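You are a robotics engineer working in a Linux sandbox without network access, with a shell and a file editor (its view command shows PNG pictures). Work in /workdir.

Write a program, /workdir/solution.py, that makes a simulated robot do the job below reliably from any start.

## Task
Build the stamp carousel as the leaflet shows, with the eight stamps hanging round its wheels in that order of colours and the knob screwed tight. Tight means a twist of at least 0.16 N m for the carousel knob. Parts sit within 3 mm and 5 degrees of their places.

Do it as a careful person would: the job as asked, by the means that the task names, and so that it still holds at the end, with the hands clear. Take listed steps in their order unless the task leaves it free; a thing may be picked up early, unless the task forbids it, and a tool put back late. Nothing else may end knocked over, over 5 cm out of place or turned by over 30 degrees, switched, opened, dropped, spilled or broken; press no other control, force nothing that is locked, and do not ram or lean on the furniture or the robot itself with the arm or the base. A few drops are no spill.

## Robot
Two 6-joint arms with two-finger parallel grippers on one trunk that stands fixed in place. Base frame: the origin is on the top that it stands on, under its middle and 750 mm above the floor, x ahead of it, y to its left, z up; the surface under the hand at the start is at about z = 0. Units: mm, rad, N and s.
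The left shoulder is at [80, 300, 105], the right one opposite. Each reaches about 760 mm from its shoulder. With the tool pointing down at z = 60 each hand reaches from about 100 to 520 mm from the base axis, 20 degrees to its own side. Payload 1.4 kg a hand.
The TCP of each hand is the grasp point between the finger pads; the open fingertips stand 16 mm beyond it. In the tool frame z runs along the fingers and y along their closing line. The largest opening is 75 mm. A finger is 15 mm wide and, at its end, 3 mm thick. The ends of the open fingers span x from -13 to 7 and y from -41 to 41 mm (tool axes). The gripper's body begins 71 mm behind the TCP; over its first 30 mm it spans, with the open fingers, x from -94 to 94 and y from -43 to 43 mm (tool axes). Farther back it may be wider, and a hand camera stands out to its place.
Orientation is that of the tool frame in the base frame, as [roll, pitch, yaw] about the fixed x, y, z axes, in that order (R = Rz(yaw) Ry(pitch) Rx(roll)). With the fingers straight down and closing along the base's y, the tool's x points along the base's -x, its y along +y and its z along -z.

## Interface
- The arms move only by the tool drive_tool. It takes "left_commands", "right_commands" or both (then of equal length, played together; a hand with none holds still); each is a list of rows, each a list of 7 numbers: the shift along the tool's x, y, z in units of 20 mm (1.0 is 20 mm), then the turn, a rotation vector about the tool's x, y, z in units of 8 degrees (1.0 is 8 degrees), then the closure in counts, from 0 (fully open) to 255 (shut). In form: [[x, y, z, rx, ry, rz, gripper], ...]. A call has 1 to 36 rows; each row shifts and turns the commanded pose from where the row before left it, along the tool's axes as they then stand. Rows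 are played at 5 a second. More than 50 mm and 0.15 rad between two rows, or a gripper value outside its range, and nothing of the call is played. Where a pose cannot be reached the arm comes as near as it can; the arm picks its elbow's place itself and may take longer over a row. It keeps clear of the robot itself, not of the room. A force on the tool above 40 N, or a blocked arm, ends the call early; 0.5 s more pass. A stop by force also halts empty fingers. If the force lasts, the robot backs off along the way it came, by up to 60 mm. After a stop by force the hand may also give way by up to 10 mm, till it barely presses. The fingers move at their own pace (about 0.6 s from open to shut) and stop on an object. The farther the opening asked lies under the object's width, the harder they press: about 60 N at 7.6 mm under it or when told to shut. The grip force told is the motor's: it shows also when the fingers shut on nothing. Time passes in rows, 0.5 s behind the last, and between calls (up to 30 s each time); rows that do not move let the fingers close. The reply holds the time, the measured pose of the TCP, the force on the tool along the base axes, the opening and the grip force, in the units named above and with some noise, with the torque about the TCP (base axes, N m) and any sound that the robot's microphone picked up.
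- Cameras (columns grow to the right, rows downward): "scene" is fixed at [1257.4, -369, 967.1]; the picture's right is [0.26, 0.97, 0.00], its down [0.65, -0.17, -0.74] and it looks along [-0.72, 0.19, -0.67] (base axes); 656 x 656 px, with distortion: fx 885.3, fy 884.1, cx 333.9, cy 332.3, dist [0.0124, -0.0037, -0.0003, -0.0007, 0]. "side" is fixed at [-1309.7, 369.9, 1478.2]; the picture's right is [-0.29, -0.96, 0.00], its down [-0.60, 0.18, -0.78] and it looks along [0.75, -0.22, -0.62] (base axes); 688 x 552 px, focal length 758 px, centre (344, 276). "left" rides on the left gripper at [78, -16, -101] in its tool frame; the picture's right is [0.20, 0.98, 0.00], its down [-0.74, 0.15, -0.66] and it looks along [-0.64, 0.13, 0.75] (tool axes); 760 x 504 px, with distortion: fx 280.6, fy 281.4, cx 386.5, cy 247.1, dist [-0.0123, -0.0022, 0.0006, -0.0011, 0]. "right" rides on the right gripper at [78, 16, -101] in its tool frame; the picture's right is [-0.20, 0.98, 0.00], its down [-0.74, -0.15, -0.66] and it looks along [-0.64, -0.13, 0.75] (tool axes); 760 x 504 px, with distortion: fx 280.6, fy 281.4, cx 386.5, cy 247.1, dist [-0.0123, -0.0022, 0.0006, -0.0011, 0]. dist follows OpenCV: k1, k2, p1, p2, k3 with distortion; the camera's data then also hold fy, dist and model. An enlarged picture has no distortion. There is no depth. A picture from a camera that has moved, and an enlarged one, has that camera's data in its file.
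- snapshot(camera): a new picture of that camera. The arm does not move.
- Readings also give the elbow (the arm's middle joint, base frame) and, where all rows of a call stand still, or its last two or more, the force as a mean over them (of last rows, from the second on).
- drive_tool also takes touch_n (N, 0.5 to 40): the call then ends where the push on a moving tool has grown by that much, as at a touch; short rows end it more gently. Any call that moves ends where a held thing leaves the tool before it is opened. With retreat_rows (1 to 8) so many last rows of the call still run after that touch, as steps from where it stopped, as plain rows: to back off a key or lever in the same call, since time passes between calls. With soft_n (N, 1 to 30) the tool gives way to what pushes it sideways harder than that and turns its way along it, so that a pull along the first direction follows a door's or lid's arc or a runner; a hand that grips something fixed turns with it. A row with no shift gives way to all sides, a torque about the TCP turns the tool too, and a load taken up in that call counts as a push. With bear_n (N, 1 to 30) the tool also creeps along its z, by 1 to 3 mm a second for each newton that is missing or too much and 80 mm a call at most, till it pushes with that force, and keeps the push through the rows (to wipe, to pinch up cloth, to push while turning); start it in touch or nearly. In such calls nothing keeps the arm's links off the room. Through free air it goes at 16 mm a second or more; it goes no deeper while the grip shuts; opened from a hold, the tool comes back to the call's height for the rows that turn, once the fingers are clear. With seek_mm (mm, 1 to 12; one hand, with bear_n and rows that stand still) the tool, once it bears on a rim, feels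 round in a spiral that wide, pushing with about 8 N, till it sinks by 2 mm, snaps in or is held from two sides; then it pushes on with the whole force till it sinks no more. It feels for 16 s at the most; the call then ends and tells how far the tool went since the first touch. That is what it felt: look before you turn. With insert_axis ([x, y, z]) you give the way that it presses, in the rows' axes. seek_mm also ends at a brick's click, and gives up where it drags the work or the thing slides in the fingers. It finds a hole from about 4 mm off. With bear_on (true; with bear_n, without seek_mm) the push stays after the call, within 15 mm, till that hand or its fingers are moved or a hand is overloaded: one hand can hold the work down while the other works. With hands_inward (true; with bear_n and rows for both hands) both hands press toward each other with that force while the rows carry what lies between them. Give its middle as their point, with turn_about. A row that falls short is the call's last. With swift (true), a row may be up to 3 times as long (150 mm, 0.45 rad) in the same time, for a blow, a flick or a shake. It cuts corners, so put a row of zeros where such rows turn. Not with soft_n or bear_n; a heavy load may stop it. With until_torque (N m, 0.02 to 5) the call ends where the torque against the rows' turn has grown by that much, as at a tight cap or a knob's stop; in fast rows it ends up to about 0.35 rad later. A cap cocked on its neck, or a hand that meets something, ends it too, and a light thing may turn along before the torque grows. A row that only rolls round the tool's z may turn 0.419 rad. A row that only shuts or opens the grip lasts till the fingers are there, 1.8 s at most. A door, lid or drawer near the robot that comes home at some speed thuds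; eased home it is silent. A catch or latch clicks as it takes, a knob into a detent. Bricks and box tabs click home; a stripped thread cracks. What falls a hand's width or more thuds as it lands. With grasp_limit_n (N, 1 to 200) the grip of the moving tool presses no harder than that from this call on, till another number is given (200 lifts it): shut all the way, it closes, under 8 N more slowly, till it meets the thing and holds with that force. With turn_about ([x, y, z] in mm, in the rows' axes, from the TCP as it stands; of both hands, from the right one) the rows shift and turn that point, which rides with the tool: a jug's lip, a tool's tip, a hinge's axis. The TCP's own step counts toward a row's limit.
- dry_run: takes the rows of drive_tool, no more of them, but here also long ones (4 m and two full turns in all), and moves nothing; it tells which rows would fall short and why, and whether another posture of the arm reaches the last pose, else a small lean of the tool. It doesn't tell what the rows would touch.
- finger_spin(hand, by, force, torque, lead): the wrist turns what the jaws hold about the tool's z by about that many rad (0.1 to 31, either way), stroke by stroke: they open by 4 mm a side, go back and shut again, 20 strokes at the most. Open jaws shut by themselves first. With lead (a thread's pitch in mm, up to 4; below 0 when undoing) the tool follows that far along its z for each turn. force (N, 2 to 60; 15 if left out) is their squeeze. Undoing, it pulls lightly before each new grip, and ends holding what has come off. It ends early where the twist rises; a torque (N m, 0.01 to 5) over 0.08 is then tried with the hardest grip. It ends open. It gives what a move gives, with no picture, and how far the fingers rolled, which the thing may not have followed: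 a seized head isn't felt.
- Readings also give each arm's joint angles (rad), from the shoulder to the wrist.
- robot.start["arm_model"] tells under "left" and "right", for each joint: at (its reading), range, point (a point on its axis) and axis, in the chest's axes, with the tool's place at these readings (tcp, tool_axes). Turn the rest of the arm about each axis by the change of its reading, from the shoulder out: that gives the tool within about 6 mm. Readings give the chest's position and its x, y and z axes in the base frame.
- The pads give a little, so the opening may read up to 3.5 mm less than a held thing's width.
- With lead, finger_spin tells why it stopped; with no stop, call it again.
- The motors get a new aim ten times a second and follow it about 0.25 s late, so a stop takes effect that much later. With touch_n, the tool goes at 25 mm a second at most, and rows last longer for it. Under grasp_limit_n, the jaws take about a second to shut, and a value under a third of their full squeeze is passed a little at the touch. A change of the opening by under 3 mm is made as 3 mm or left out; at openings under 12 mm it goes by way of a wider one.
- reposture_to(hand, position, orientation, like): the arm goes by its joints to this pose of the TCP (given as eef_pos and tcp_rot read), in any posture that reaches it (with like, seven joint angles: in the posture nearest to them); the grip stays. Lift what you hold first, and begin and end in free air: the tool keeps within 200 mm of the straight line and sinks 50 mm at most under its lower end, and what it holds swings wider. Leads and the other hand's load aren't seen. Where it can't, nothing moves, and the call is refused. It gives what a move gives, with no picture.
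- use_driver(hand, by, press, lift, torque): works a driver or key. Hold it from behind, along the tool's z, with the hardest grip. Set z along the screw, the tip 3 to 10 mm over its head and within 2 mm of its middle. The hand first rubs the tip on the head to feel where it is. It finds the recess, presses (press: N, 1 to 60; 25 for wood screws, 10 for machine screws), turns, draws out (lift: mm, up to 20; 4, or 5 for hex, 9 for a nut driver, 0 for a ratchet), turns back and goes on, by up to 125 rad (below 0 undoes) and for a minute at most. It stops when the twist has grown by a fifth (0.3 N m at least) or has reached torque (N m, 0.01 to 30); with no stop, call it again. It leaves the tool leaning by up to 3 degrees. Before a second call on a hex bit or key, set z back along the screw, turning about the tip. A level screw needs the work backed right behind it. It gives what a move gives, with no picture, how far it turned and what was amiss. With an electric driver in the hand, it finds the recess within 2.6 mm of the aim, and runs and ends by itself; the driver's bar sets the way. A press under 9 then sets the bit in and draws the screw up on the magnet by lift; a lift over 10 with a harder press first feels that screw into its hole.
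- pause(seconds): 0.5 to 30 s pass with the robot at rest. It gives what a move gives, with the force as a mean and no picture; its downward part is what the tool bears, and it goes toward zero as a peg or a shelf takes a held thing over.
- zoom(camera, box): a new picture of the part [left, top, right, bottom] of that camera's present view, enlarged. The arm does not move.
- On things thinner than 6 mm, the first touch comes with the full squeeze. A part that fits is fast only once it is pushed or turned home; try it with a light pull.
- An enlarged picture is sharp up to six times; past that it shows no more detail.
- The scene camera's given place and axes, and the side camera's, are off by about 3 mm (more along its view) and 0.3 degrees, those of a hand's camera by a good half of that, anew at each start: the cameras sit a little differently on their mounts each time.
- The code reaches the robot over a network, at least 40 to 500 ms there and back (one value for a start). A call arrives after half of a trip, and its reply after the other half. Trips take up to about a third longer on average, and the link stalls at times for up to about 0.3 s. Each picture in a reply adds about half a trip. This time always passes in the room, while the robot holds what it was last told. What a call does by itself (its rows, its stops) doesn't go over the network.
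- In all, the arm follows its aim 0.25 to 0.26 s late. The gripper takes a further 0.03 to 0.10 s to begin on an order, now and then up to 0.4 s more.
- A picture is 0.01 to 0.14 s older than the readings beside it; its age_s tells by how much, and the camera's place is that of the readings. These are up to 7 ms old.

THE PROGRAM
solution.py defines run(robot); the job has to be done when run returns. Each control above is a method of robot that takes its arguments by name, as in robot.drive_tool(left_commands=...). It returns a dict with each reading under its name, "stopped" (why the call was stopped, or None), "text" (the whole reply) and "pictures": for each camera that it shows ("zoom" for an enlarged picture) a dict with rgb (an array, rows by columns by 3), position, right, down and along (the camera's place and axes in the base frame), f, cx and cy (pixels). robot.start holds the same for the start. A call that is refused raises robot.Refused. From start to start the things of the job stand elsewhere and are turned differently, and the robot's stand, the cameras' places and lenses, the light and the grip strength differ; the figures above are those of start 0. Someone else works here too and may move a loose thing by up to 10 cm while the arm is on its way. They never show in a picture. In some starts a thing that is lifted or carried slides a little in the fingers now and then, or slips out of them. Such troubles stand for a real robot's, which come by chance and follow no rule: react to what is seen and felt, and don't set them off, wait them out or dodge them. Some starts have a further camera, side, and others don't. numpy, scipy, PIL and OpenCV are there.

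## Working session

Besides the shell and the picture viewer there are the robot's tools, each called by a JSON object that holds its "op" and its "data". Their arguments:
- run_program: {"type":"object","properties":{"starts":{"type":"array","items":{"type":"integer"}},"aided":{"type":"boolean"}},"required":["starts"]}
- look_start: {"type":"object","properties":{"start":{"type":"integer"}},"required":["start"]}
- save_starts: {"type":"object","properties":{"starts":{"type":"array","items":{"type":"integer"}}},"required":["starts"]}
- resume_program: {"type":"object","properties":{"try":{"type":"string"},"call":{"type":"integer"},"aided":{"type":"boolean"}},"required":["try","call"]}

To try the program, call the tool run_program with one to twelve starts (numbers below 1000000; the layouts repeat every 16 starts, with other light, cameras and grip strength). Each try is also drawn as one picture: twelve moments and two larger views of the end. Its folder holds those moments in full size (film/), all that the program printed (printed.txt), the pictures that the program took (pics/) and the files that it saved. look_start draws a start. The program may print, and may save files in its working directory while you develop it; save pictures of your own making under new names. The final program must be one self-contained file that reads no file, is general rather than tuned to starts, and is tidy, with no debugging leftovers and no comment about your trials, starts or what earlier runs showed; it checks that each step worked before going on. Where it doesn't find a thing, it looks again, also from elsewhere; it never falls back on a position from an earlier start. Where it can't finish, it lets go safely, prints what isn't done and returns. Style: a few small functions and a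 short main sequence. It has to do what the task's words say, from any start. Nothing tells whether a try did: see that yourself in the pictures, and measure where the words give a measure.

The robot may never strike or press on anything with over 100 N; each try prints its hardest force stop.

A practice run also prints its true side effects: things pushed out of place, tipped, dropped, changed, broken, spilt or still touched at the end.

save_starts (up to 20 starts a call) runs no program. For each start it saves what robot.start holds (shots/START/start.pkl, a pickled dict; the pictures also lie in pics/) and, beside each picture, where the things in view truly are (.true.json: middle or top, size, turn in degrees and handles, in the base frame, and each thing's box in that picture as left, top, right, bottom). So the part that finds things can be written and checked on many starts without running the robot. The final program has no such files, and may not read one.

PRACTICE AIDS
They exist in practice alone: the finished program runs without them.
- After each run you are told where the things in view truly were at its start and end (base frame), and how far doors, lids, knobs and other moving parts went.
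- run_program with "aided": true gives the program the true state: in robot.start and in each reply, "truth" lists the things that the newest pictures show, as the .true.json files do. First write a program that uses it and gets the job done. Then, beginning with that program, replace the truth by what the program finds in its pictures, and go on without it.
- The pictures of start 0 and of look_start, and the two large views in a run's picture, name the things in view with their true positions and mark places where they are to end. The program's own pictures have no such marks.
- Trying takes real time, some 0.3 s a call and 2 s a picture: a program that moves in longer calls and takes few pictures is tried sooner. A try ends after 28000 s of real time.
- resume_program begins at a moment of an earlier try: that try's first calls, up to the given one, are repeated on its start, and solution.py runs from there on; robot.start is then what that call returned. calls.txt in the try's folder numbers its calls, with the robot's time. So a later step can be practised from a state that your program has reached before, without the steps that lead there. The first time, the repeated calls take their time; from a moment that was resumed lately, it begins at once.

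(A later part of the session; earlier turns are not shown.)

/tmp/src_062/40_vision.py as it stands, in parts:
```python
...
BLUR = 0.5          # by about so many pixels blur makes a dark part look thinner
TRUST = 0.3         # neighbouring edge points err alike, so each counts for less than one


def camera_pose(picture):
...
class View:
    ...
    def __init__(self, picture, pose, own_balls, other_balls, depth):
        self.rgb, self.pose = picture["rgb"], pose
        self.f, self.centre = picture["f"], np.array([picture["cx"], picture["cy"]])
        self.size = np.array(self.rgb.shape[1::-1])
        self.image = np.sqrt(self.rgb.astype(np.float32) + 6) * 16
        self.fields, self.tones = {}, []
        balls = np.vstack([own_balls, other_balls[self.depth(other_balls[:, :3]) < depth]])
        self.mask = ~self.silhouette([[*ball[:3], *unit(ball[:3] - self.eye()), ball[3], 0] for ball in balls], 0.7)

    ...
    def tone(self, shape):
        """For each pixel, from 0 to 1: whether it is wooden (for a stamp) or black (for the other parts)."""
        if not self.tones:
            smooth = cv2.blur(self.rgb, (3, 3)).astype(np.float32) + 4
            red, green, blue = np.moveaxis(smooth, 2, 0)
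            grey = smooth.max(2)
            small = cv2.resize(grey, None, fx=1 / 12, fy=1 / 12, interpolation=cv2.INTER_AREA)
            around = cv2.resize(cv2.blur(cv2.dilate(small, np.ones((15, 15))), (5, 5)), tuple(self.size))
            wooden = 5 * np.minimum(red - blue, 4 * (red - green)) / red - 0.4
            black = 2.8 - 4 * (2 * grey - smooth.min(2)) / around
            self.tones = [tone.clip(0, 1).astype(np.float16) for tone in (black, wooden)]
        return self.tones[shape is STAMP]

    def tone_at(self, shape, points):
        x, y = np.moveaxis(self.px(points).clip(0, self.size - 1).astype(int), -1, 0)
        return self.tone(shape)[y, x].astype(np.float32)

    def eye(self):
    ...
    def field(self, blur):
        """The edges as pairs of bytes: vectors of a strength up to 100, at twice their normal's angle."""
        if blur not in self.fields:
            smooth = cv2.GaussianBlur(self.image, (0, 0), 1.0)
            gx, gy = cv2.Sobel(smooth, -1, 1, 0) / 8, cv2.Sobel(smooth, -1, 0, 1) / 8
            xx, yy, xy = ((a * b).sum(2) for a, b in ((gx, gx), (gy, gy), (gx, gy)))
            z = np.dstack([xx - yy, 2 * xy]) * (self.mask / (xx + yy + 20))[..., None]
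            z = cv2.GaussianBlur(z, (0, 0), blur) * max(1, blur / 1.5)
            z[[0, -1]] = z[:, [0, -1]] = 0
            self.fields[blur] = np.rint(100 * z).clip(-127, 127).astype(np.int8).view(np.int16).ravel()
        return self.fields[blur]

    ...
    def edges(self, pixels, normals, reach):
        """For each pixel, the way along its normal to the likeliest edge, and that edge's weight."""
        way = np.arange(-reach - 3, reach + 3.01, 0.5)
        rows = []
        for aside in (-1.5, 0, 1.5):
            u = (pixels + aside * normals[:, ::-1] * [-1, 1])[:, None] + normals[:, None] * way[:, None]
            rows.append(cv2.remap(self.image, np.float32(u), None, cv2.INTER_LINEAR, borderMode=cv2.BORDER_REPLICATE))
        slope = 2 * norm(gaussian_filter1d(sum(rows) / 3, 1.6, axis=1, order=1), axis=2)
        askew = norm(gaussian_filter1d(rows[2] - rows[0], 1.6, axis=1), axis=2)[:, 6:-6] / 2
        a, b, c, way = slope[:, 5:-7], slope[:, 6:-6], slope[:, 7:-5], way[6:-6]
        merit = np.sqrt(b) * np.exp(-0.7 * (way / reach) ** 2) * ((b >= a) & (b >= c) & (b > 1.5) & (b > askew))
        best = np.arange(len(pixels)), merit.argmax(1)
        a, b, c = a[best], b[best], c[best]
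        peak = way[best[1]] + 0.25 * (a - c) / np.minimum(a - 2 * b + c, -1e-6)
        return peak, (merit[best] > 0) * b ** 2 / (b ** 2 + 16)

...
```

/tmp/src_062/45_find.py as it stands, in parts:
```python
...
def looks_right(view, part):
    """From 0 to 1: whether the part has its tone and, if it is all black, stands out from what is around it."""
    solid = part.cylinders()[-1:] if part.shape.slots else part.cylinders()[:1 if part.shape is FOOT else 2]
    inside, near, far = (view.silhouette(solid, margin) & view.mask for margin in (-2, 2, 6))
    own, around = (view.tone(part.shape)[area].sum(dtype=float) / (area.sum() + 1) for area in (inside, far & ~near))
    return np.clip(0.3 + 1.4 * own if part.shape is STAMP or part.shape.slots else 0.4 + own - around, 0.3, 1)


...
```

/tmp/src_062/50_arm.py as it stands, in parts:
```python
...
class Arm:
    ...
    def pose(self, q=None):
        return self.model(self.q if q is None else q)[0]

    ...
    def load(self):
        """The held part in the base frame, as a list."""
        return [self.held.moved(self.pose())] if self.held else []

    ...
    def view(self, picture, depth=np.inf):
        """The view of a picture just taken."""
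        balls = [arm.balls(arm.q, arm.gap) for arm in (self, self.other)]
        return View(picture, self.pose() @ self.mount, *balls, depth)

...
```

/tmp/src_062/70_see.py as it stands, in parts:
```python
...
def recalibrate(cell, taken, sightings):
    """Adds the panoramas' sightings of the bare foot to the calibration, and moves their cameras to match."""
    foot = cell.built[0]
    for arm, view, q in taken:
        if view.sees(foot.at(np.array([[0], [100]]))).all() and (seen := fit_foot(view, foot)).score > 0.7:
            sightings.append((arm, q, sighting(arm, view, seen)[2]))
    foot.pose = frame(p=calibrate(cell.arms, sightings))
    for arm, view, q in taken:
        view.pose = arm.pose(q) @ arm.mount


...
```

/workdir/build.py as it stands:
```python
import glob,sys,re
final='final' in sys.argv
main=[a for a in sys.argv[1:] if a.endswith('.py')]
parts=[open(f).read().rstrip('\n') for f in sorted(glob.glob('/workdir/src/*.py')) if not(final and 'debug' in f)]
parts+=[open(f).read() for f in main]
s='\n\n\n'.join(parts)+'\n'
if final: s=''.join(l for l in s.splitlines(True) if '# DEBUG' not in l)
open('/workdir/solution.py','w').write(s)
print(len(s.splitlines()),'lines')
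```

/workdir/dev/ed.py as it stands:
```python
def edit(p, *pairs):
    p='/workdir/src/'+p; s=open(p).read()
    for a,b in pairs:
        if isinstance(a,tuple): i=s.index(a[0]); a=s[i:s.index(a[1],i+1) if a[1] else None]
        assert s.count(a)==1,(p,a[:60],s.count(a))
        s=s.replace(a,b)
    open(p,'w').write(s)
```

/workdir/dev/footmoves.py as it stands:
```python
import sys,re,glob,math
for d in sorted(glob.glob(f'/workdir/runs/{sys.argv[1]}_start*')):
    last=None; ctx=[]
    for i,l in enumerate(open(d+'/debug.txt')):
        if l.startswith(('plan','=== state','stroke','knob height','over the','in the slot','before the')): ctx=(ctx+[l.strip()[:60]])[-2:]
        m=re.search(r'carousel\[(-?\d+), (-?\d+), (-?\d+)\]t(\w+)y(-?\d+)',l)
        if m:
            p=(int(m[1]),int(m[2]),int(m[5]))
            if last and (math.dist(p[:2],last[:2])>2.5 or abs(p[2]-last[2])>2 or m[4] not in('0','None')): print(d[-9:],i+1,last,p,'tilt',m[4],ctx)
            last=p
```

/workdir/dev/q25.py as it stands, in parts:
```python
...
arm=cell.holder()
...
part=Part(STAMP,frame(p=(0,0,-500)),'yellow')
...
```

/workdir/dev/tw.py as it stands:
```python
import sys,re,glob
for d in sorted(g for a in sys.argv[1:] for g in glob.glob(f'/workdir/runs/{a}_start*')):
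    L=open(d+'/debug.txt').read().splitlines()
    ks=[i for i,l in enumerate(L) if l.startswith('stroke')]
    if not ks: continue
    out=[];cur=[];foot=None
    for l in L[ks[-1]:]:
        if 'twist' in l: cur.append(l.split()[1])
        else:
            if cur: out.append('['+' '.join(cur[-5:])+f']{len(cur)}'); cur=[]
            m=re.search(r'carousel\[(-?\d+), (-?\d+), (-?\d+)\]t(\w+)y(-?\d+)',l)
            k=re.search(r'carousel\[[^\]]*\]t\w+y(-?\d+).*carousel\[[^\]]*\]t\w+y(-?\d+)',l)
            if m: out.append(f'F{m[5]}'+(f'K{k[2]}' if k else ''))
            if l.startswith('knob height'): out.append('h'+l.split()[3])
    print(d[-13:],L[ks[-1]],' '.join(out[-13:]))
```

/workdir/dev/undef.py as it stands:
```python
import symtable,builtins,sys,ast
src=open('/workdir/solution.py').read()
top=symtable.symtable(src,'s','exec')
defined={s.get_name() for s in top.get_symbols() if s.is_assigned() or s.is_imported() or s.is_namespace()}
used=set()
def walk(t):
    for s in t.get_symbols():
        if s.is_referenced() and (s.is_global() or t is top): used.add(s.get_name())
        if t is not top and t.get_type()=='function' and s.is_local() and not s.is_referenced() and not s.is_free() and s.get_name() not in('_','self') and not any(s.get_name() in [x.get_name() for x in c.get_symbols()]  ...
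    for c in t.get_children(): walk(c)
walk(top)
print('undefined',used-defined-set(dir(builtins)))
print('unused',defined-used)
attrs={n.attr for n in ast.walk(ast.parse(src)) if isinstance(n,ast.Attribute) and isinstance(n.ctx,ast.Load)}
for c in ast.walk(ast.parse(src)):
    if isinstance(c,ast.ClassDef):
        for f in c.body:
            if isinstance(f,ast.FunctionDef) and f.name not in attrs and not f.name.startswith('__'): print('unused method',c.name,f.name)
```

```bash
cd /workdir && ls runs/062_start7011/pics | head -8; python3 - <<'EOF'
import cv2,glob,json
for f in sorted(glob.glob('/workdir/runs/062_start7011/pics/*.png'))[:30:5]: print(f[-20:],cv2.imread(f).shape)
EOF
du -sh runs/062_start7011/pics; cat dev/off.py | head -60; sed -n 1,25p src/10_geometry.py
```

```text
000_left.json
000_left.png
000_right.json
000_right.png
000_scene.json
000_scene.png
000_side.json
000_side.png
11/pics/000_left.png (504, 760, 3)
11/pics/004_zoom.png (505, 760, 3)
11/pics/017_zoom.png (505, 760, 3)
11/pics/031_zoom.png (505, 760, 3)
11/pics/042_zoom.png (505, 760, 3)
11/pics/050_zoom.png (505, 760, 3)
137M	runs/062_start7011/pics
import sys,glob,json,os
os.environ['OMP_NUM_THREADS']=os.environ['OPENBLAS_NUM_THREADS']='1'
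for f in sorted(glob.glob('/workdir/src/*.py')): exec(compile(open(f).read(),f,'exec'))
cv2.setNumThreads(1)
NAMES=dict(void='black',draft='yellow',checked='green',shipped='blue',urgent='red',export='purple',received='white',filed='orange')
def true_parts(things):
    out=[]
    for t in things:
        n=t['name']; sh={'carousel foot':FOOT,'spacer tube':TUBE,'large stamp wheel':LARGE_WHEEL,'small stamp wheel':SMALL_WHEEL,'carousel knob':KNOB}.get(n,STAMP if n.endswith('stamp') else None)
        if sh is None: continue
        R=rot((t['yaw']-90*bool(sh.slots))*DEG*Z)@rot(-t['tilt']*DEG*X)
        out.append(Part(sh,frame(R,t['centre']-R[:,2]*sh.height/2),NAMES.get(n.split()[0],sh.name)))
    return out
def layout(s):
    th={}
    for f in glob.glob(f'/workdir/shots/{s%16}/pics/*.true.json'):
        for t in json.load(open(f))['things']: th[(t['name'],tuple(t['centre']))]=t
    return true_parts(th.values())
class Fake:
    def __init__(s,st): s.start=st
    def drive_tool(s,**k): return s.start
    def zoom(s,camera,box): return {'pictures':{'zoom':s.start['pictures'][camera]}}
def load(run):
    st,log=pickle.load(open(run+'/log.pkl','rb'))
    for e in log: e['pic']['rgb']=cv2.imdecode(e['pic']['rgb'],1)
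    arms={n:Arm(Fake(st),n) for n in SIDES}
    arms['left'].other,arms['right'].other=arms['right'],arms['left']
    return arms,log
def view_of(arms,e):
    for a,q in zip(arms.values(),e['qs']): a.q=q
    a=arms[e['arm']]; return a.view(e['pic'])
def sheet(ims,cols,w,out='/tmp/m.jpg'):
    ims=[cv2.resize(i,(w,int(i.shape[0]*w/i.shape[1])),interpolation=cv2.INTER_AREA) for i in ims]; h=max(i.shape[0] for i in ims)
    S=np.zeros((h*-(-len(ims)//cols),w*cols,3),np.uint8)
    for k,i in enumerate(ims): S[k//cols*h:k//cols*h+i.shape[0],k%cols*w:k%cols*w+w]=i
    cv2.imwrite(out,S,[1,88])
def debug(*a,**k): pass
def calibrated(run):
    arms,log=load(run); obs=pickle.load(open('/workdir/dev/feet2.pkl','rb'))[run]
    place=calibrate(list(arms.values()),[(arms[n],qs[n=='right'],p) for n,qs,p,s in obs if s>.7])
    P=layout(int(run.split('start')[1])); F=[p for p in P if p.shape is FOOT][0]
    d=place-F.pose[:3,3]
    return [view_of(arms,e) for e in log if e['tag']=='survey'],[p.moved(frame(p=d)) for p in P]
RUNS=[r[:-8] for r in sorted(glob.glob('../runs/01[12]*/log.pkl'))]
def crop(v,p,parts=(),size=150,w=60):
    im=draw(v,list(parts)); u=v.px(p.middle()); r=w*v.f/v.depth(p.middle()); k=size/2/r
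    return cv2.warpAffine(im,np.array([[-k,0,size/2+k*u[0]],[0,-k,size/2+k*u[1]]]),(size,size))
class Replay:
    """Hands out the saved zoom pictures of a run from a call on."""
    def __init__(s,run,call):
        s.last={}; zs=[int(l.split()[0]) for l in open(run+'/calls.txt') if l.strip().endswith('zoom')]
        fs=sorted(glob.glob(run+'/pics/*_zoom.png'),key=lambda f:int(os.path.basename(f).split('_')[0]))
        s.files=[f[:-4] for z,f in zip(zs[-len(fs):],fs) if z>=call]
    def zoom(s,camera,box):
        f=s.files.pop(0)
        p=json.load(open(f+'.json')); p['rgb']=cv2.imread(f+'.png')[...,::-1].copy(); return {'pictures':{'zoom':p}}
def state_calls(run):
    return {l.split()[2]:int(l.split()[4]) for l in open(run+'/debug.txt') if l.startswith('=== state')}
"""Builds the stamp carousel with two arms, guided by their hand cameras.

Lengths are in mm, angles in rad; a pose is a 4 x 4 matrix in the base frame.
"""
from collections import Counter
from contextlib import contextmanager, suppress
from copy import copy
from dataclasses import dataclass, replace
from functools import cache
from itertools import compress, cycle, groupby, product

import cv2
import numpy as np
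from numpy.linalg import inv, norm
from scipy.linalg import block_diag
from scipy.ndimage import gaussian_filter1d, maximum_filter
from scipy.optimize import least_squares, linear_sum_assignment
from scipy.spatial import ConvexHull
from scipy.spatial.distance import cdist

DEG = np.pi / 180
X, Y, Z = np.eye(3)


class Trouble(Exception):
```

```bash
cd /workdir && cat > /tmp/e1.py <<'EOF'
import sys; sys.path.insert(0,'/workdir/dev')
from ed import edit
edit('40_vision.py',
('''TRUST = 0.3         # neighbouring edge points err alike, so each counts for less than one
''','''TRUST = 0.3         # neighbouring edge points err alike, so each counts for less than one
LEVELS = np.sqrt(np.arange(256, dtype=np.float32) + 6) * 16     # a scale of brightness on which the grain is even
'''),
('''        self.image = np.sqrt(self.rgb.astype(np.float32) + 6) * 16
''',''''''),
('''        """For each pixel, from 0 to 1: whether''','''        """For each pixel, from 0 to 255: whether'''),
('''[tone.clip(0, 1).astype(np.float16) for tone in (black, wooden)]''','''[np.uint8(255 * tone.clip(0, 1)) for tone in (black, wooden)]'''),
('''        return self.tone(shape)[y, x].astype(np.float32)
''','''        return self.tone(shape)[y, x] / 255
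'''),
('''            smooth = cv2.GaussianBlur(self.image, (0, 0), 1.0)
            gx, gy = cv2.Sobel(smooth, -1, 1, 0) / 8, cv2.Sobel(smooth, -1, 0, 1) / 8
            xx, yy, xy = ((a * b).sum(2) for a, b in ((gx, gx), (gy, gy), (gx, gy)))
''','''            xx = yy = xy = 0
            for channel in cv2.split(self.rgb):
                smooth = cv2.GaussianBlur(cv2.LUT(channel, LEVELS), (0, 0), 1.0)
                gx, gy = cv2.Sobel(smooth, -1, 1, 0) / 8, cv2.Sobel(smooth, -1, 0, 1) / 8
                xx, yy, xy = xx + gx * gx, yy + gy * gy, xy + gx * gy
'''),
('''        rows = []
        for aside in (-1.5, 0, 1.5):
''','''        image, rows = cv2.LUT(self.rgb, LEVELS), []
        for aside in (-1.5, 0, 1.5):
'''),
('''cv2.remap(self.image,''','''cv2.remap(image,'''))
edit('45_find.py',
('''    own, around = (view.tone(part.shape)[area].sum(dtype=float) / (area.sum() + 1) for area in (inside, far & ~near))
''','''    own, around = (view.tone(part.shape)[area].sum() / 255 / (area.sum() + 1) for area in (inside, far & ~near))
'''))
edit('70_see.py',
('''        view.pose = arm.pose(q) @ arm.mount
''','''        view.pose, view.fields = arm.pose(q) @ arm.mount, {}
'''))
EOF
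python3 /tmp/e1.py && cd dev && sed -i 's/^for v in taken: fit_foot(v,built\[0\])/for v in taken: fit_foot(v,built[0]); v.fields={}/' mem1.py && python3 mem1.py; python3 - <<'EOF'
import cv2,numpy as np,time,pickle
cv2.setNumThreads(1)
L=np.sqrt(np.arange(256,dtype=np.float32)+6)*16
a=np.random.randint(0,255,(505,760,3),np.uint8); t=time.time()
for i in range(100): cv2.LUT(a,L)
print((time.time()-t)*10,'ms')
st=pickle.load(open('/workdir/shots/0/start.pkl','rb')); r=st['pictures']['left']['rgb']; print(r.dtype,r.flags['C_CONTIGUOUS'],r.flags['WRITEABLE'])
EOF
```

```text
imports 96 peak 96
views 132 peak 132
foot 135 peak 203
large wheel 272 peak 302
small wheel 301 peak 321
stamp 298 peak 321
tube 298 peak 321
knob 301 peak 321
27.920512914657593 [0.966, 0.966, 0.96, 0.949, 0.926, 0.904, 0.902, 0.895, 0.889, 0.792, 1.0, 0.932, 0.986] 6038.75259343926
0.42374372482299805 ms
uint8 True True
```

```bash
cd /workdir && python3 build.py && python3 dev/undef.py | tail -2; rm -rf /tmp/src_063 && cp -r src /tmp/src_063; for d in runs/0[0-4]*; do [ "${d:5:3}" \> "012" ] && rm -rf $d/pics; done; du -sh runs
```

```text
2211 lines
undefined set()
unused {'load_state', 'run'}
5.8G	runs
```

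{"op": "run_program", "data": {"starts": [6010,7008,7009,7010,7014,7016,7019,7022], "aided": true}}

```text
start 6010: the program ran to its end; ended at 1609 s after 1320 calls; force stops 0; side effects: none; picture: runs/063_start6010/film.png
truly, at the start (base frame, mm): carousel foot middle [378.0, 160.0, 91.0], turned -111.0 degrees; spacer tube middle [257.0, 502.0, 28.0], turned -107.0 degrees; large stamp wheel middle [424.0, 347.0, 19.0], turned 10.0 degrees; urgent stamp middle [291.0, -46.0, 43.0], turned -85.0 degrees; shipped stamp middle [135.0, 317.0, 14.0], turned 80.0 degrees; checked stamp middle [232.0, -115.0, 43.0], turned -85.0 degrees; draft stamp middle [264.0, 319.0, 43.0], turned -71.0 degrees; void stamp middle [307.0, 400.0, 43.0], turned 159.0 degrees; spacer tube middle [272.0, -177.0, 36.0], turned -85.0 degrees; small stamp wheel middle [441.0, -22.0, 19.0], turned -8.0 degrees; filed stamp middle [249.0, 386.0, 43.0], turned 7.0 degrees; received stamp middle [384.0, -132.0, 43.0], turned -17.0 degrees; export stamp middle [436.0, -197.0, 43.0], turned -71.0 degrees; carousel knob middle [466.0, -122.0, 20.0], turned -32.0 degrees; ballpoint pen middle [321.0, -270.0, 4.0], turned -172.0 degrees; left stamp board middle [365.0, 375.0, 12.0], turned -90.0 degrees
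truly, at the end (base frame, mm): carousel foot middle [378.0, 159.0, 91.0], turned -111.0 degrees; spacer tube middle [378.0, 159.0, 123.0], turned -175.0 degrees; large stamp wheel middle [378.0, 159.0, 84.0], turned -64.0 degrees; urgent stamp middle [341.0, 196.0, 65.0], turned -55.0 degrees; shipped stamp middle [331.0, 136.0, 65.0], turned 46.0 degrees; checked stamp middle [386.0, 107.0, 65.0], turned -70.0 degrees; draft stamp middle [430.0, 150.0, 65.0], turned -88.0 degrees; void stamp middle [402.0, 206.0, 65.0], turned 119.0 degrees; spacer tube middle [378.0, 159.0, 46.0], turned -133.0 degrees; small stamp wheel middle [378.0, 160.0, 161.0], turned -16.0 degrees; filed stamp middle [352.0, 186.0, 142.0], turned -58.0 degrees; received stamp middle [368.0, 122.0, 142.0], turned 6.0 degrees; export stamp middle [416.0, 169.0, 142.0], turned -19.0 degrees; carousel knob middle [378.0, 159.0, 185.0], turned 4.0 degrees; right stamp board middle [341.0, -107.0, 12.0], turned -86.0 degrees; ballpoint pen middle [321.0, -270.0, 4.0], turned -172.0 degrees
truly, parts that move: file cover turns from 0 (shut) to 178 (open) degrees: -0 at the start, -0 to -0 on the way, -0 at the end
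Trouble: the left arm was stopped: stopped in row 3 (left hand): the held thing left the tool; the commanded pose is now the measured one
Trouble: the left arm was stopped: the part slipped out of its fingers
The carousel is built and its knob is tight.

start 7008: the program ran to its end; ended at 1620 s after 1202 calls; force stops 0; side effects: none; picture: runs/063_start7008/film.png
truly, at the start (base frame, mm): carousel foot middle [353.0, -38.0, 91.0], turned -147.0 degrees; spacer tube middle [177.0, -24.0, 36.0], turned -154.0 degrees; large stamp wheel middle [253.0, 201.0, 19.0], turned -135.0 degrees; urgent stamp middle [462.0, -249.0, 43.0], turned -43.0 degrees; shipped stamp middle [136.0, 45.0, 43.0], turned 147.0 degrees; checked stamp middle [466.0, -341.0, 43.0], turned -43.0 degrees; draft stamp middle [178.0, 85.0, 43.0], turned 43.0 degrees; void stamp middle [51.0, -68.0, 14.0], turned -56.0 degrees; spacer tube middle [636.0, -227.0, 36.0], turned 31.0 degrees; small stamp wheel middle [571.0, -123.0, 19.0], turned 132.0 degrees; filed stamp middle [141.0, -47.0, 43.0], turned -38.0 degrees; received stamp middle [418.0, -297.0, 43.0], turned -43.0 degrees; export stamp middle [510.0, -293.0, 43.0], turned -43.0 degrees; carousel knob middle [620.0, -268.0, 20.0], turned 60.0 degrees; tape roll middle [403.0, 382.0, 24.0], turned -135.0 degrees; right stamp board middle [541.0, -260.0, 12.0], turned -43.0 degrees
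truly, at the end (base frame, mm): carousel foot middle [353.0, -39.0, 91.0], turned -148.0 degrees; spacer tube middle [352.0, -38.0, 123.0], turned -115.0 degrees; large stamp wheel middle [353.0, -39.0, 84.0], turned 172.0 degrees; urgent stamp middle [404.0, -29.0, 65.0], turned -51.0 degrees; shipped stamp middle [360.0, 13.0, 65.0], turned 167.0 degrees; checked stamp middle [306.0, -16.0, 65.0], turned 2.0 degrees; draft stamp middle [316.0, -77.0, 65.0], turned 12.0 degrees; void stamp middle [378.0, -85.0, 65.0], turned 84.0 degrees; spacer tube middle [353.0, -38.0, 46.0], turned 66.0 degrees; small stamp wheel middle [352.0, -39.0, 161.0], turned 101.0 degrees; filed stamp middle [391.0, -31.0, 142.0], turned -56.0 degrees; received stamp middle [328.0, -10.0, 142.0], turned 52.0 degrees; export stamp middle [340.0, -76.0, 142.0], turned 14.0 degrees; carousel knob middle [353.0, -39.0, 185.0], turned 120.0 degrees; left stamp board middle [205.0, 99.0, 12.0], turned -45.0 degrees; tape roll middle [403.0, 382.0, 24.0], turned -135.0 degrees
The carousel is built and its knob is tight.

start 7009: the program ran to its end; ended at 1630 s after 1228 calls; force stops 0; side effects: none; picture: runs/063_start7009/film.png
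truly, at the start (base frame, mm): carousel foot middle [324.0, -73.0, 91.0], turned -48.0 degrees; spacer tube middle [106.0, 92.0, 36.0], turned -45.0 degrees; large stamp wheel middle [253.0, 147.0, 19.0], turned -45.0 degrees; urgent stamp middle [440.0, -272.0, 43.0], turned -34.0 degrees; shipped stamp middle [62.0, 126.0, 35.0], turned -119.0 degrees; checked stamp middle [458.0, -362.0, 43.0], turned -34.0 degrees; draft stamp middle [107.0, 1.0, 43.0], turned -103.0 degrees; void stamp middle [103.0, -105.0, 14.0], turned 134.0 degrees; spacer tube middle [626.0, -272.0, 36.0], turned -65.0 degrees; small stamp wheel middle [536.0, -199.0, 19.0], turned -34.0 degrees; filed stamp middle [191.0, 59.0, 43.0], turned -89.0 degrees; received stamp middle [404.0, -326.0, 43.0], turned -34.0 degrees; export stamp middle [494.0, -308.0, 43.0], turned -34.0 degrees; carousel knob middle [665.0, -227.0, 20.0], turned 142.0 degrees; tape roll middle [403.0, 382.0, 24.0], turned -135.0 degrees; right stamp board middle [519.0, -270.0, 12.0], turned -34.0 degrees
truly, at the end (base frame, mm): carousel foot middle [324.0, -74.0, 91.0], turned -48.0 degrees; spacer tube middle [324.0, -74.0, 46.0], turned -76.0 degrees; large stamp wheel middle [325.0, -74.0, 84.0], turned -96.0 degrees; urgent stamp middle [273.0, -69.0, 65.0], turned 20.0 degrees; shipped stamp middle [303.0, -121.0, 65.0], turned 156.0 degrees; checked stamp middle [363.0, -109.0, 65.0], turned 59.0 degrees; draft stamp middle [370.0, -48.0, 65.0], turned -71.0 degrees; void stamp middle [314.0, -23.0, 65.0], turned -5.0 degrees; spacer tube middle [324.0, -74.0, 123.0], turned -5.0 degrees; small stamp wheel middle [324.0, -73.0, 161.0], turned 24.0 degrees; filed stamp middle [286.0, -70.0, 142.0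], turned -76.0 degrees; received stamp middle [339.0, -110.0, 142.0], turned 51.0 degrees; export stamp middle [347.0, -43.0, 142.0], turned 9.0 degrees; carousel knob middle [324.0, -74.0, 185.0], turned 160.0 degrees; left stamp board middle [205.0, 99.0, 12.0], turned -45.0 degrees; tape roll middle [403.0, 382.0, 24.0], turned -135.0 degrees
The carousel is built and its knob is tight.

start 7010: the program ran to its end; ended at 1627 s after 1205 calls; force stops 0; side effects: none; picture: runs/063_start7010/film.png
truly, at the start (base frame, mm): carousel foot middle [371.0, -48.0, 91.0], turned -47.0 degrees; spacer tube middle [82.0, 131.0, 28.0], turned 122.0 degrees; large stamp wheel middle [313.0, 123.0, 19.0], turned 135.0 degrees; urgent stamp middle [443.0, -225.0, 43.0], turned -41.0 degrees; shipped stamp middle [173.0, -25.0, 43.0], turned -45.0 degrees; checked stamp middle [450.0, -316.0, 43.0], turned -41.0 degrees; draft stamp middle [173.0, 67.0, 43.0], turned -45.0 degrees; void stamp middle [109.0, 68.0, 43.0], turned -62.0 degrees; spacer tube middle [645.0, -92.0, 8.0], turned -39.0 degrees; small stamp wheel middle [547.0, -164.0, 19.0], turned -41.0 degrees; filed stamp middle [214.0, 6.0, 43.0], turned -112.0 degrees; received stamp middle [400.0, -274.0, 43.0], turned -41.0 degrees; export stamp middle [492.0, -267.0, 43.0], turned -41.0 degrees; carousel knob middle [704.0, -240.0, 12.0], turned -129.0 degrees; tape roll middle [403.0, 382.0, 24.0], turned -135.0 degrees; right stamp board middle [521.0, -233.0, 12.0], turned -41.0 degrees
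truly, at the end (base frame, mm): carousel foot middle [371.0, -49.0, 91.0], turned -47.0 degrees; spacer tube middle [371.0, -49.0, 46.0], turned -5.0 degrees; large stamp wheel middle [370.0, -49.0, 84.0], turned 92.0 degrees; urgent stamp middle [329.0, -81.0, 65.0], turned -19.0 degrees; shipped stamp middle [388.0, -99.0, 65.0], turned -78.0 degrees; checked stamp middle [423.0, -48.0, 65.0], turned -55.0 degrees; draft stamp middle [386.0, 1.0, 65.0], turned -28.0 degrees; void stamp middle [328.0, -20.0, 65.0], turned -23.0 degrees; spacer tube middle [371.0, -49.0, 123.0], turned -113.0 degrees; small stamp wheel middle [371.0, -49.0, 161.0], turned -52.0 degrees; filed stamp middle [340.0, -73.0, 142.0], turned -131.0 degrees; received stamp middle [406.0, -63.0, 142.0], turned -23.0 degrees; export stamp middle [365.0, -11.0, 142.0], turned 7.0 degrees; carousel knob middle [371.0, -49.0, 185.0], turned -74.0 degrees; left stamp board middle [205.0, 99.0, 12.0], turned -45.0 degrees; tape roll middle [403.0, 382.0, 24.0], turned -135.0 degrees
The carousel is built and its knob is tight.

start 7014: the program ran to its end; ended at 1780 s after 1258 calls; force stops 0; side effects: none; picture: runs/063_start7014/film.png
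truly, at the start (base frame, mm): carousel foot middle [351.0, -51.0, 91.0], turned -57.0 degrees; spacer tube middle [112.0, 69.0, 36.0], turned -108.0 degrees; large stamp wheel middle [235.0, 173.0, 19.0], turned -37.0 degrees; urgent stamp middle [440.0, -224.0, 43.0], turned -49.0 degrees; shipped stamp middle [89.0, 116.0, 43.0], turned -91.0 degrees; checked stamp middle [434.0, -316.0, 43.0], turned -49.0 degrees; draft stamp middle [173.0, 67.0, 43.0], turned -45.0 degrees; void stamp middle [154.0, -4.0, 43.0], turned 127.0 degrees; spacer tube middle [502.0, -342.0, 36.0], turned -49.0 degrees; small stamp wheel middle [615.0, -166.0, 19.0], turned -140.0 degrees; filed stamp middle [219.0, 21.0, 43.0], turned -45.0 degrees; received stamp middle [391.0, -266.0, 43.0], turned -49.0 degrees; export stamp middle [483.0, -273.0, 43.0], turned -49.0 degrees; carousel knob middle [666.0, -312.0, 12.0], turned -117.0 degrees; right stamp board middle [517.0, -244.0, 12.0], turned -49.0 degrees; tape roll middle [403.0, 382.0, 24.0], turned -135.0 degrees
truly, at the end (base frame, mm): carousel foot middle [351.0, -52.0, 91.0], turned -57.0 degrees; spacer tube middle [351.0, -52.0, 46.0], turned -170.0 degrees; large stamp wheel middle [352.0, -51.0, 84.0], turned -42.0 degrees; urgent stamp middle [304.0, -30.0, 65.0], turned -35.0 degrees; shipped stamp middle [317.0, -91.0, 65.0], turned -143.0 degrees; checked stamp middle [378.0, -97.0, 65.0], turned -26.0 degrees; draft stamp middle [403.0, -41.0, 65.0], turned -85.0 degrees; void stamp middle [357.0, 1.0, 65.0], turned 168.0 degrees; spacer tube middle [351.0, -51.0, 123.0], turned -24.0 degrees; small stamp wheel middle [352.0, -52.0, 161.0], turned -113.0 degrees; filed stamp middle [317.0, -37.0,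 142.0], turned -34.0 degrees; received stamp middle [356.0, -90.0, 142.0], turned 18.0 degrees; export stamp middle [382.0, -29.0, 142.0], turned -20.0 degrees; carousel knob middle [351.0, -52.0, 185.0], turned 27.0 degrees; left stamp board middle [205.0, 99.0, 12.0], turned -45.0 degrees; tape roll middle [403.0, 382.0, 24.0], turned -135.0 degrees
The carousel is built and its knob is tight.

start 7016: the program ran to its end; ended at 1660 s after 1243 calls; force stops 0; side effects: none; picture: runs/063_start7016/film.png
truly, at the start (base frame, mm): carousel foot middle [365.0, -43.0, 91.0], turned -67.0 degrees; spacer tube middle [125.0, 53.0, 36.0], turned 66.0 degrees; large stamp wheel middle [251.0, 179.0, 19.0], turned -59.0 degrees; urgent stamp middle [449.0, -210.0, 43.0], turned -39.0 degrees; shipped stamp middle [144.0, 2.0, 43.0], turned -86.0 degrees; checked stamp middle [459.0, -302.0, 43.0], turned -39.0 degrees; draft stamp middle [173.0, 67.0, 43.0], turned -45.0 degrees; void stamp middle [36.0, 169.0, 14.0], turned -137.0 degrees; spacer tube middle [615.0, -220.0, 36.0], turned 168.0 degrees; small stamp wheel middle [581.0, -114.0, 19.0], turned -123.0 degrees; filed stamp middle [205.0, -16.0, 43.0], turned 75.0 degrees; received stamp middle [409.0, -261.0, 43.0], turned -39.0 degrees; export stamp middle [500.0, -251.0, 43.0], turned -39.0 degrees; carousel knob middle [696.0, -257.0, 12.0], turned 54.0 degrees; tape roll middle [403.0, 382.0, 24.0], turned -135.0 degrees; right stamp board middle [528.0, -216.0, 12.0], turned -39.0 degrees
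truly, at the end (base frame, mm): carousel foot middle [366.0, -44.0, 91.0], turned -68.0 degrees; spacer tube middle [366.0, -44.0, 46.0], turned -43.0 degrees; large stamp wheel middle [366.0, -44.0, 84.0], turned -107.0 degrees; urgent stamp middle [397.0, -86.0, 65.0], turned -20.0 degrees; shipped stamp middle [416.0, -27.0, 65.0], turned -84.0 degrees; checked stamp middle [366.0, 9.0, 65.0], turned -33.0 degrees; draft stamp middle [315.0, -28.0, 65.0], turned -51.0 degrees; void stamp middle [336.0, -86.0, 65.0], turned -47.0 degrees; spacer tube middle [366.0, -44.0, 123.0], turned -162.0 degrees; small stamp wheel middle [366.0, -44.0, 161.0], turned -83.0 degrees; filed stamp middle [389.0, -75.0, 142.0], turned 93.0 degrees; received stamp middle [381.0, -8.0, 142.0], turned 10.0 degrees; export stamp middle [327.0, -49.0, 142.0], turned -27.0 degrees; carousel knob middle [366.0, -44.0, 185.0], turned 105.0 degrees; left stamp board middle [205.0, 99.0, 12.0], turned -45.0 degrees; tape roll middle [403.0, 382.0, 24.0], turned -135.0 degrees
The carousel is built and its knob is tight.

start 7019: the program ran to its end; ended at 1605 s after 1229 calls; force stops 0; side effects: none; picture: runs/063_start7019/film.png
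truly, at the start (base frame, mm): carousel foot middle [358.0, 186.0, 91.0], turned 86.0 degrees; spacer tube middle [221.0, 371.0, 36.0], turned 80.0 degrees; large stamp wheel middle [442.0, 406.0, 19.0], turned -81.0 degrees; urgent stamp middle [479.0, -262.0, 14.0], turned -15.0 degrees; shipped stamp middle [296.0, 472.0, 43.0], turned 150.0 degrees; checked stamp middle [255.0, -95.0, 43.0], turned -90.0 degrees; draft stamp middle [275.0, 329.0, 43.0], turned 0.0 degrees; void stamp middle [259.0, 373.0, 43.0], turned -88.0 degrees; spacer tube middle [290.0, -160.0, 36.0], turned -90.0 degrees; small stamp wheel middle [490.0, -19.0, 19.0], turned 175.0 degrees; filed stamp middle [327.0, 310.0, 43.0], turned -88.0 degrees; received stamp middle [255.0, -30.0, 43.0], turned -90.0 degrees; export stamp middle [320.0, -95.0, 43.0], turned -90.0 degrees; carousel knob middle [453.0, -154.0, 20.0], turned 89.0 degrees; left stamp board middle [369.0, 377.0, 12.0], turned -88.0 degrees; ballpoint pen middle [321.0, -270.0, 4.0], turned -172.0 degrees
truly, at the end (base frame, mm): carousel foot middle [359.0, 186.0, 91.0], turned 86.0 degrees; spacer tube middle [359.0, 186.0, 123.0], turned 11.0 degrees; large stamp wheel middle [359.0, 186.0, 84.0], turned -115.0 degrees; urgent stamp middle [410.0, 196.0, 65.0], turned -68.0 degrees; shipped stamp middle [365.0, 238.0, 65.0], turned 117.0 degrees; checked stamp middle [311.0, 208.0, 65.0], turned -59.0 degrees; draft stamp middle [323.0, 148.0, 65.0], turned -60.0 degrees; void stamp middle [384.0, 140.0, 65.0], turned -140.0 degrees; spacer tube middle [359.0, 186.0, 46.0], turned -18.0 degrees; small stamp wheel middle [359.0, 185.0, 161.0], turned -140.0 degrees; filed stamp middle [398.0, 193.0, 142.0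], turned -113.0 degrees; received stamp middle [334.0, 215.0, 142.0], turned -49.0 degrees; export stamp middle [346.0, 150.0, 142.0], turned -76.0 degrees; carousel knob middle [359.0, 186.0, 185.0], turned 115.0 degrees; left stamp board middle [369.0, 377.0, 12.0], turned -88.0 degrees; ballpoint pen middle [321.0, -270.0, 4.0], turned -172.0 degrees
truly, parts that move: file cover turns from 0 (shut) to 178 (open) degrees: -0 at the start, -0 to -0 on the way, -0 at the end
The carousel is built and its knob is tight.

start 7022: the program ran to its end; ended at 1995 s after 1273 calls; force stops 0; side effects: none; picture: runs/063_start7022/film.png
truly, at the start (base frame, mm): carousel foot middle [352.0, -30.0, 91.0], turned 152.0 degrees; spacer tube middle [207.0, 7.0, 36.0], turned 174.0 degrees; large stamp wheel middle [246.0, 160.0, 19.0], turned -41.0 degrees; urgent stamp middle [435.0, -221.0, 43.0], turned -47.0 degrees; shipped stamp middle [152.0, 5.0, 43.0], turned -40.0 degrees; checked stamp middle [432.0, -313.0, 43.0], turned -47.0 degrees; draft stamp middle [120.0, 44.0, 43.0], turned -168.0 degrees; void stamp middle [104.0, -102.0, 14.0], turned 128.0 degrees; spacer tube middle [714.0, -230.0, 28.0], turned 139.0 degrees; small stamp wheel middle [570.0, -138.0, 19.0], turned 138.0 degrees; filed stamp middle [66.0, -61.0, 14.0], turned 132.0 degrees; received stamp middle [388.0, -265.0, 43.0], turned -47.0 degrees; export stamp middle [480.0, -268.0, 43.0], turned -47.0 degrees; carousel knob middle [589.0, -265.0, 20.0], turned -60.0 degrees; tape roll middle [403.0, 382.0, 24.0], turned -135.0 degrees; right stamp board middle [513.0, -237.0, 12.0], turned -47.0 degrees
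truly, at the end (base frame, mm): carousel foot middle [351.0, -30.0, 91.0], turned 151.0 degrees; spacer tube middle [351.0, -31.0, 46.0], turned 137.0 degrees; large stamp wheel middle [351.0, -30.0, 84.0], turned -83.0 degrees; urgent stamp middle [396.0, -56.0, 65.0], turned 4.0 degrees; shipped stamp middle [389.0, 5.0, 65.0], turned -36.0 degrees; checked stamp middle [329.0, 17.0, 65.0], turned -73.0 degrees; draft stamp middle [299.0, -36.0, 65.0], turned -171.0 degrees; void stamp middle [341.0, -81.0, 65.0], turned -145.0 degrees; spacer tube middle [351.0, -30.0, 123.0], turned 167.0 degrees; small stamp wheel middle [351.0, -31.0, 161.0], turned 180.0 degrees; filed stamp middle [384.0, -50.0, 142.0], turned 85.0 degrees; received stamp middle [351.0, 8.0, 142.0], turned 11.0 degrees; export stamp middle [317.0, -50.0, 142.0], turned -4.0 degrees; carousel knob middle [351.0, -30.0, 185.0], turned 4.0 degrees; left stamp board middle [201.0, 108.0, 12.0], turned -41.0 degrees; tape roll middle [403.0, 382.0, 24.0], turned -135.0 degrees
Trouble: a part is not where it was
The carousel is built and its knob is tight.
```

```bash
cd /workdir && ls runs | tail -12 && grep -h stayed runs/063*/debug.txt | cut -c1-200; python3 dev/tw.py 063 2>&1 | tail -20; python3 dev/footmoves.py 063 2>&1 | tail -20
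```

```text
062_start7016
062_start7019
062_start7020
062_start7022
063_start6010
063_start7008
063_start7009
063_start7010
063_start7014
063_start7016
063_start7019
063_start7022
stayed 0.94 [[ 1.15 -0.94 -1.94]
stayed 0.97 [[-0.8  -2.32  2.17]
stayed 0.92 [[-0.34 -2.41  1.74]
stayed 0.9 [[ 1.16 -0.23 -0.49]
stayed 0.88 [[ 1.82 -1.7  -0.6 ]
stayed 0.9 [[ 1.98  1.6  -3.59]
stayed 0.89 [[-0.19  0.44  0.23]
stayed 0.96 [[-2.03 -1.68  2.18]
063_start6010 stroke left 35.0 13 [0.01 -0.01 0.0 -0.02 0.03]12 F-111K140 h172.9 [-0.01 -0.03 0.02 -0.02 0.11]12 F-111K24 h172.58 [0.25 0.29]2 F-111K6 h172.34 [0.26]1 F-111K4 h172.87 F-111K4
063_start7008 stroke right 40.0 13 [0.07 0.01 0.0 -0.01 0.05]12 F-148K-94 h173.31 [0.05 0.02 0.05 0.04 0.13]12 F-148K145 h172.74 [0.16 0.23 0.29]3 F-148K120 h172.91 [0.6]1 F-148K120 h172.51 F-148K120
063_start7009 stroke right 35.0 13 [-0.04 -0.01 0.01 0.04 0.02]12 F-48K-63 h173.21 [0.04 0.02 0.03 0.01 0.12]12 F-48K-178 h172.98 [0.2 0.29]2 F-48K164 h173.02 [0.31]1 F-48K160 h172.98 F-48K160
063_start7010 stroke right 35.0 13 [0.04 0.04 0.02 0.02 0.03]12 F-47K71 h172.9 [0.02 0.05 0.03 0.04 0.03]12 F-47K-45 h173.0 [0.13 0.25]2 F-47K-64 h172.21 [0.19 0.48]2 F-47K-74 h173.07 F-47K-74
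063_start7014 stroke right 35.0 13 [0.04 0.01 0.03 0.03 0.0]12 F-57K178 h173.26 [0.02 0.01 0.05 0.05 0.04]12 F-57K58 h172.56 [0.17 0.21 0.1 0.2 0.42]6 F-57K27 h172.89 [0.31]1 F-57K27 h172.53 F-57K27
063_start7016 stroke right 45.0 13 [0.07 0.07 0.07 -0.02 0.05]12 F-68K-108 h173.14 [0.03 0.07 -0.02 0.08 0.03]12 F-68K136 h173.05 [0.09 0.09 0.33]3 F-68K109 h172.74 [0.06 0.28]2 F-68K105 h173.07 F-68K105
063_start7019 stroke left 30.0 13 [0.07 0.05 0.01 -0.02 0.01]12 F86K-122 h172.93 [0.03 0.01 0.06 0.08 0.23]12 F86K124 h172.9 [0.33]1 F86K115 h172.74 [0.47]1 F86K115 h172.38 F86K115
063_start7022 stroke right 45.0 13 [0.0 0.07 0.03 -0.01 0.04]12 F152K-115 h173.59 [0.0 0.02 0.0 0.03 0.04]12 F152K126 h172.82 [-0.01 0.01 0.01 0.12 0.26]11 F151K15 h172.62 [0.13 0.22 0.0 0.34]4 F151K4 h172.57 F151K4
```

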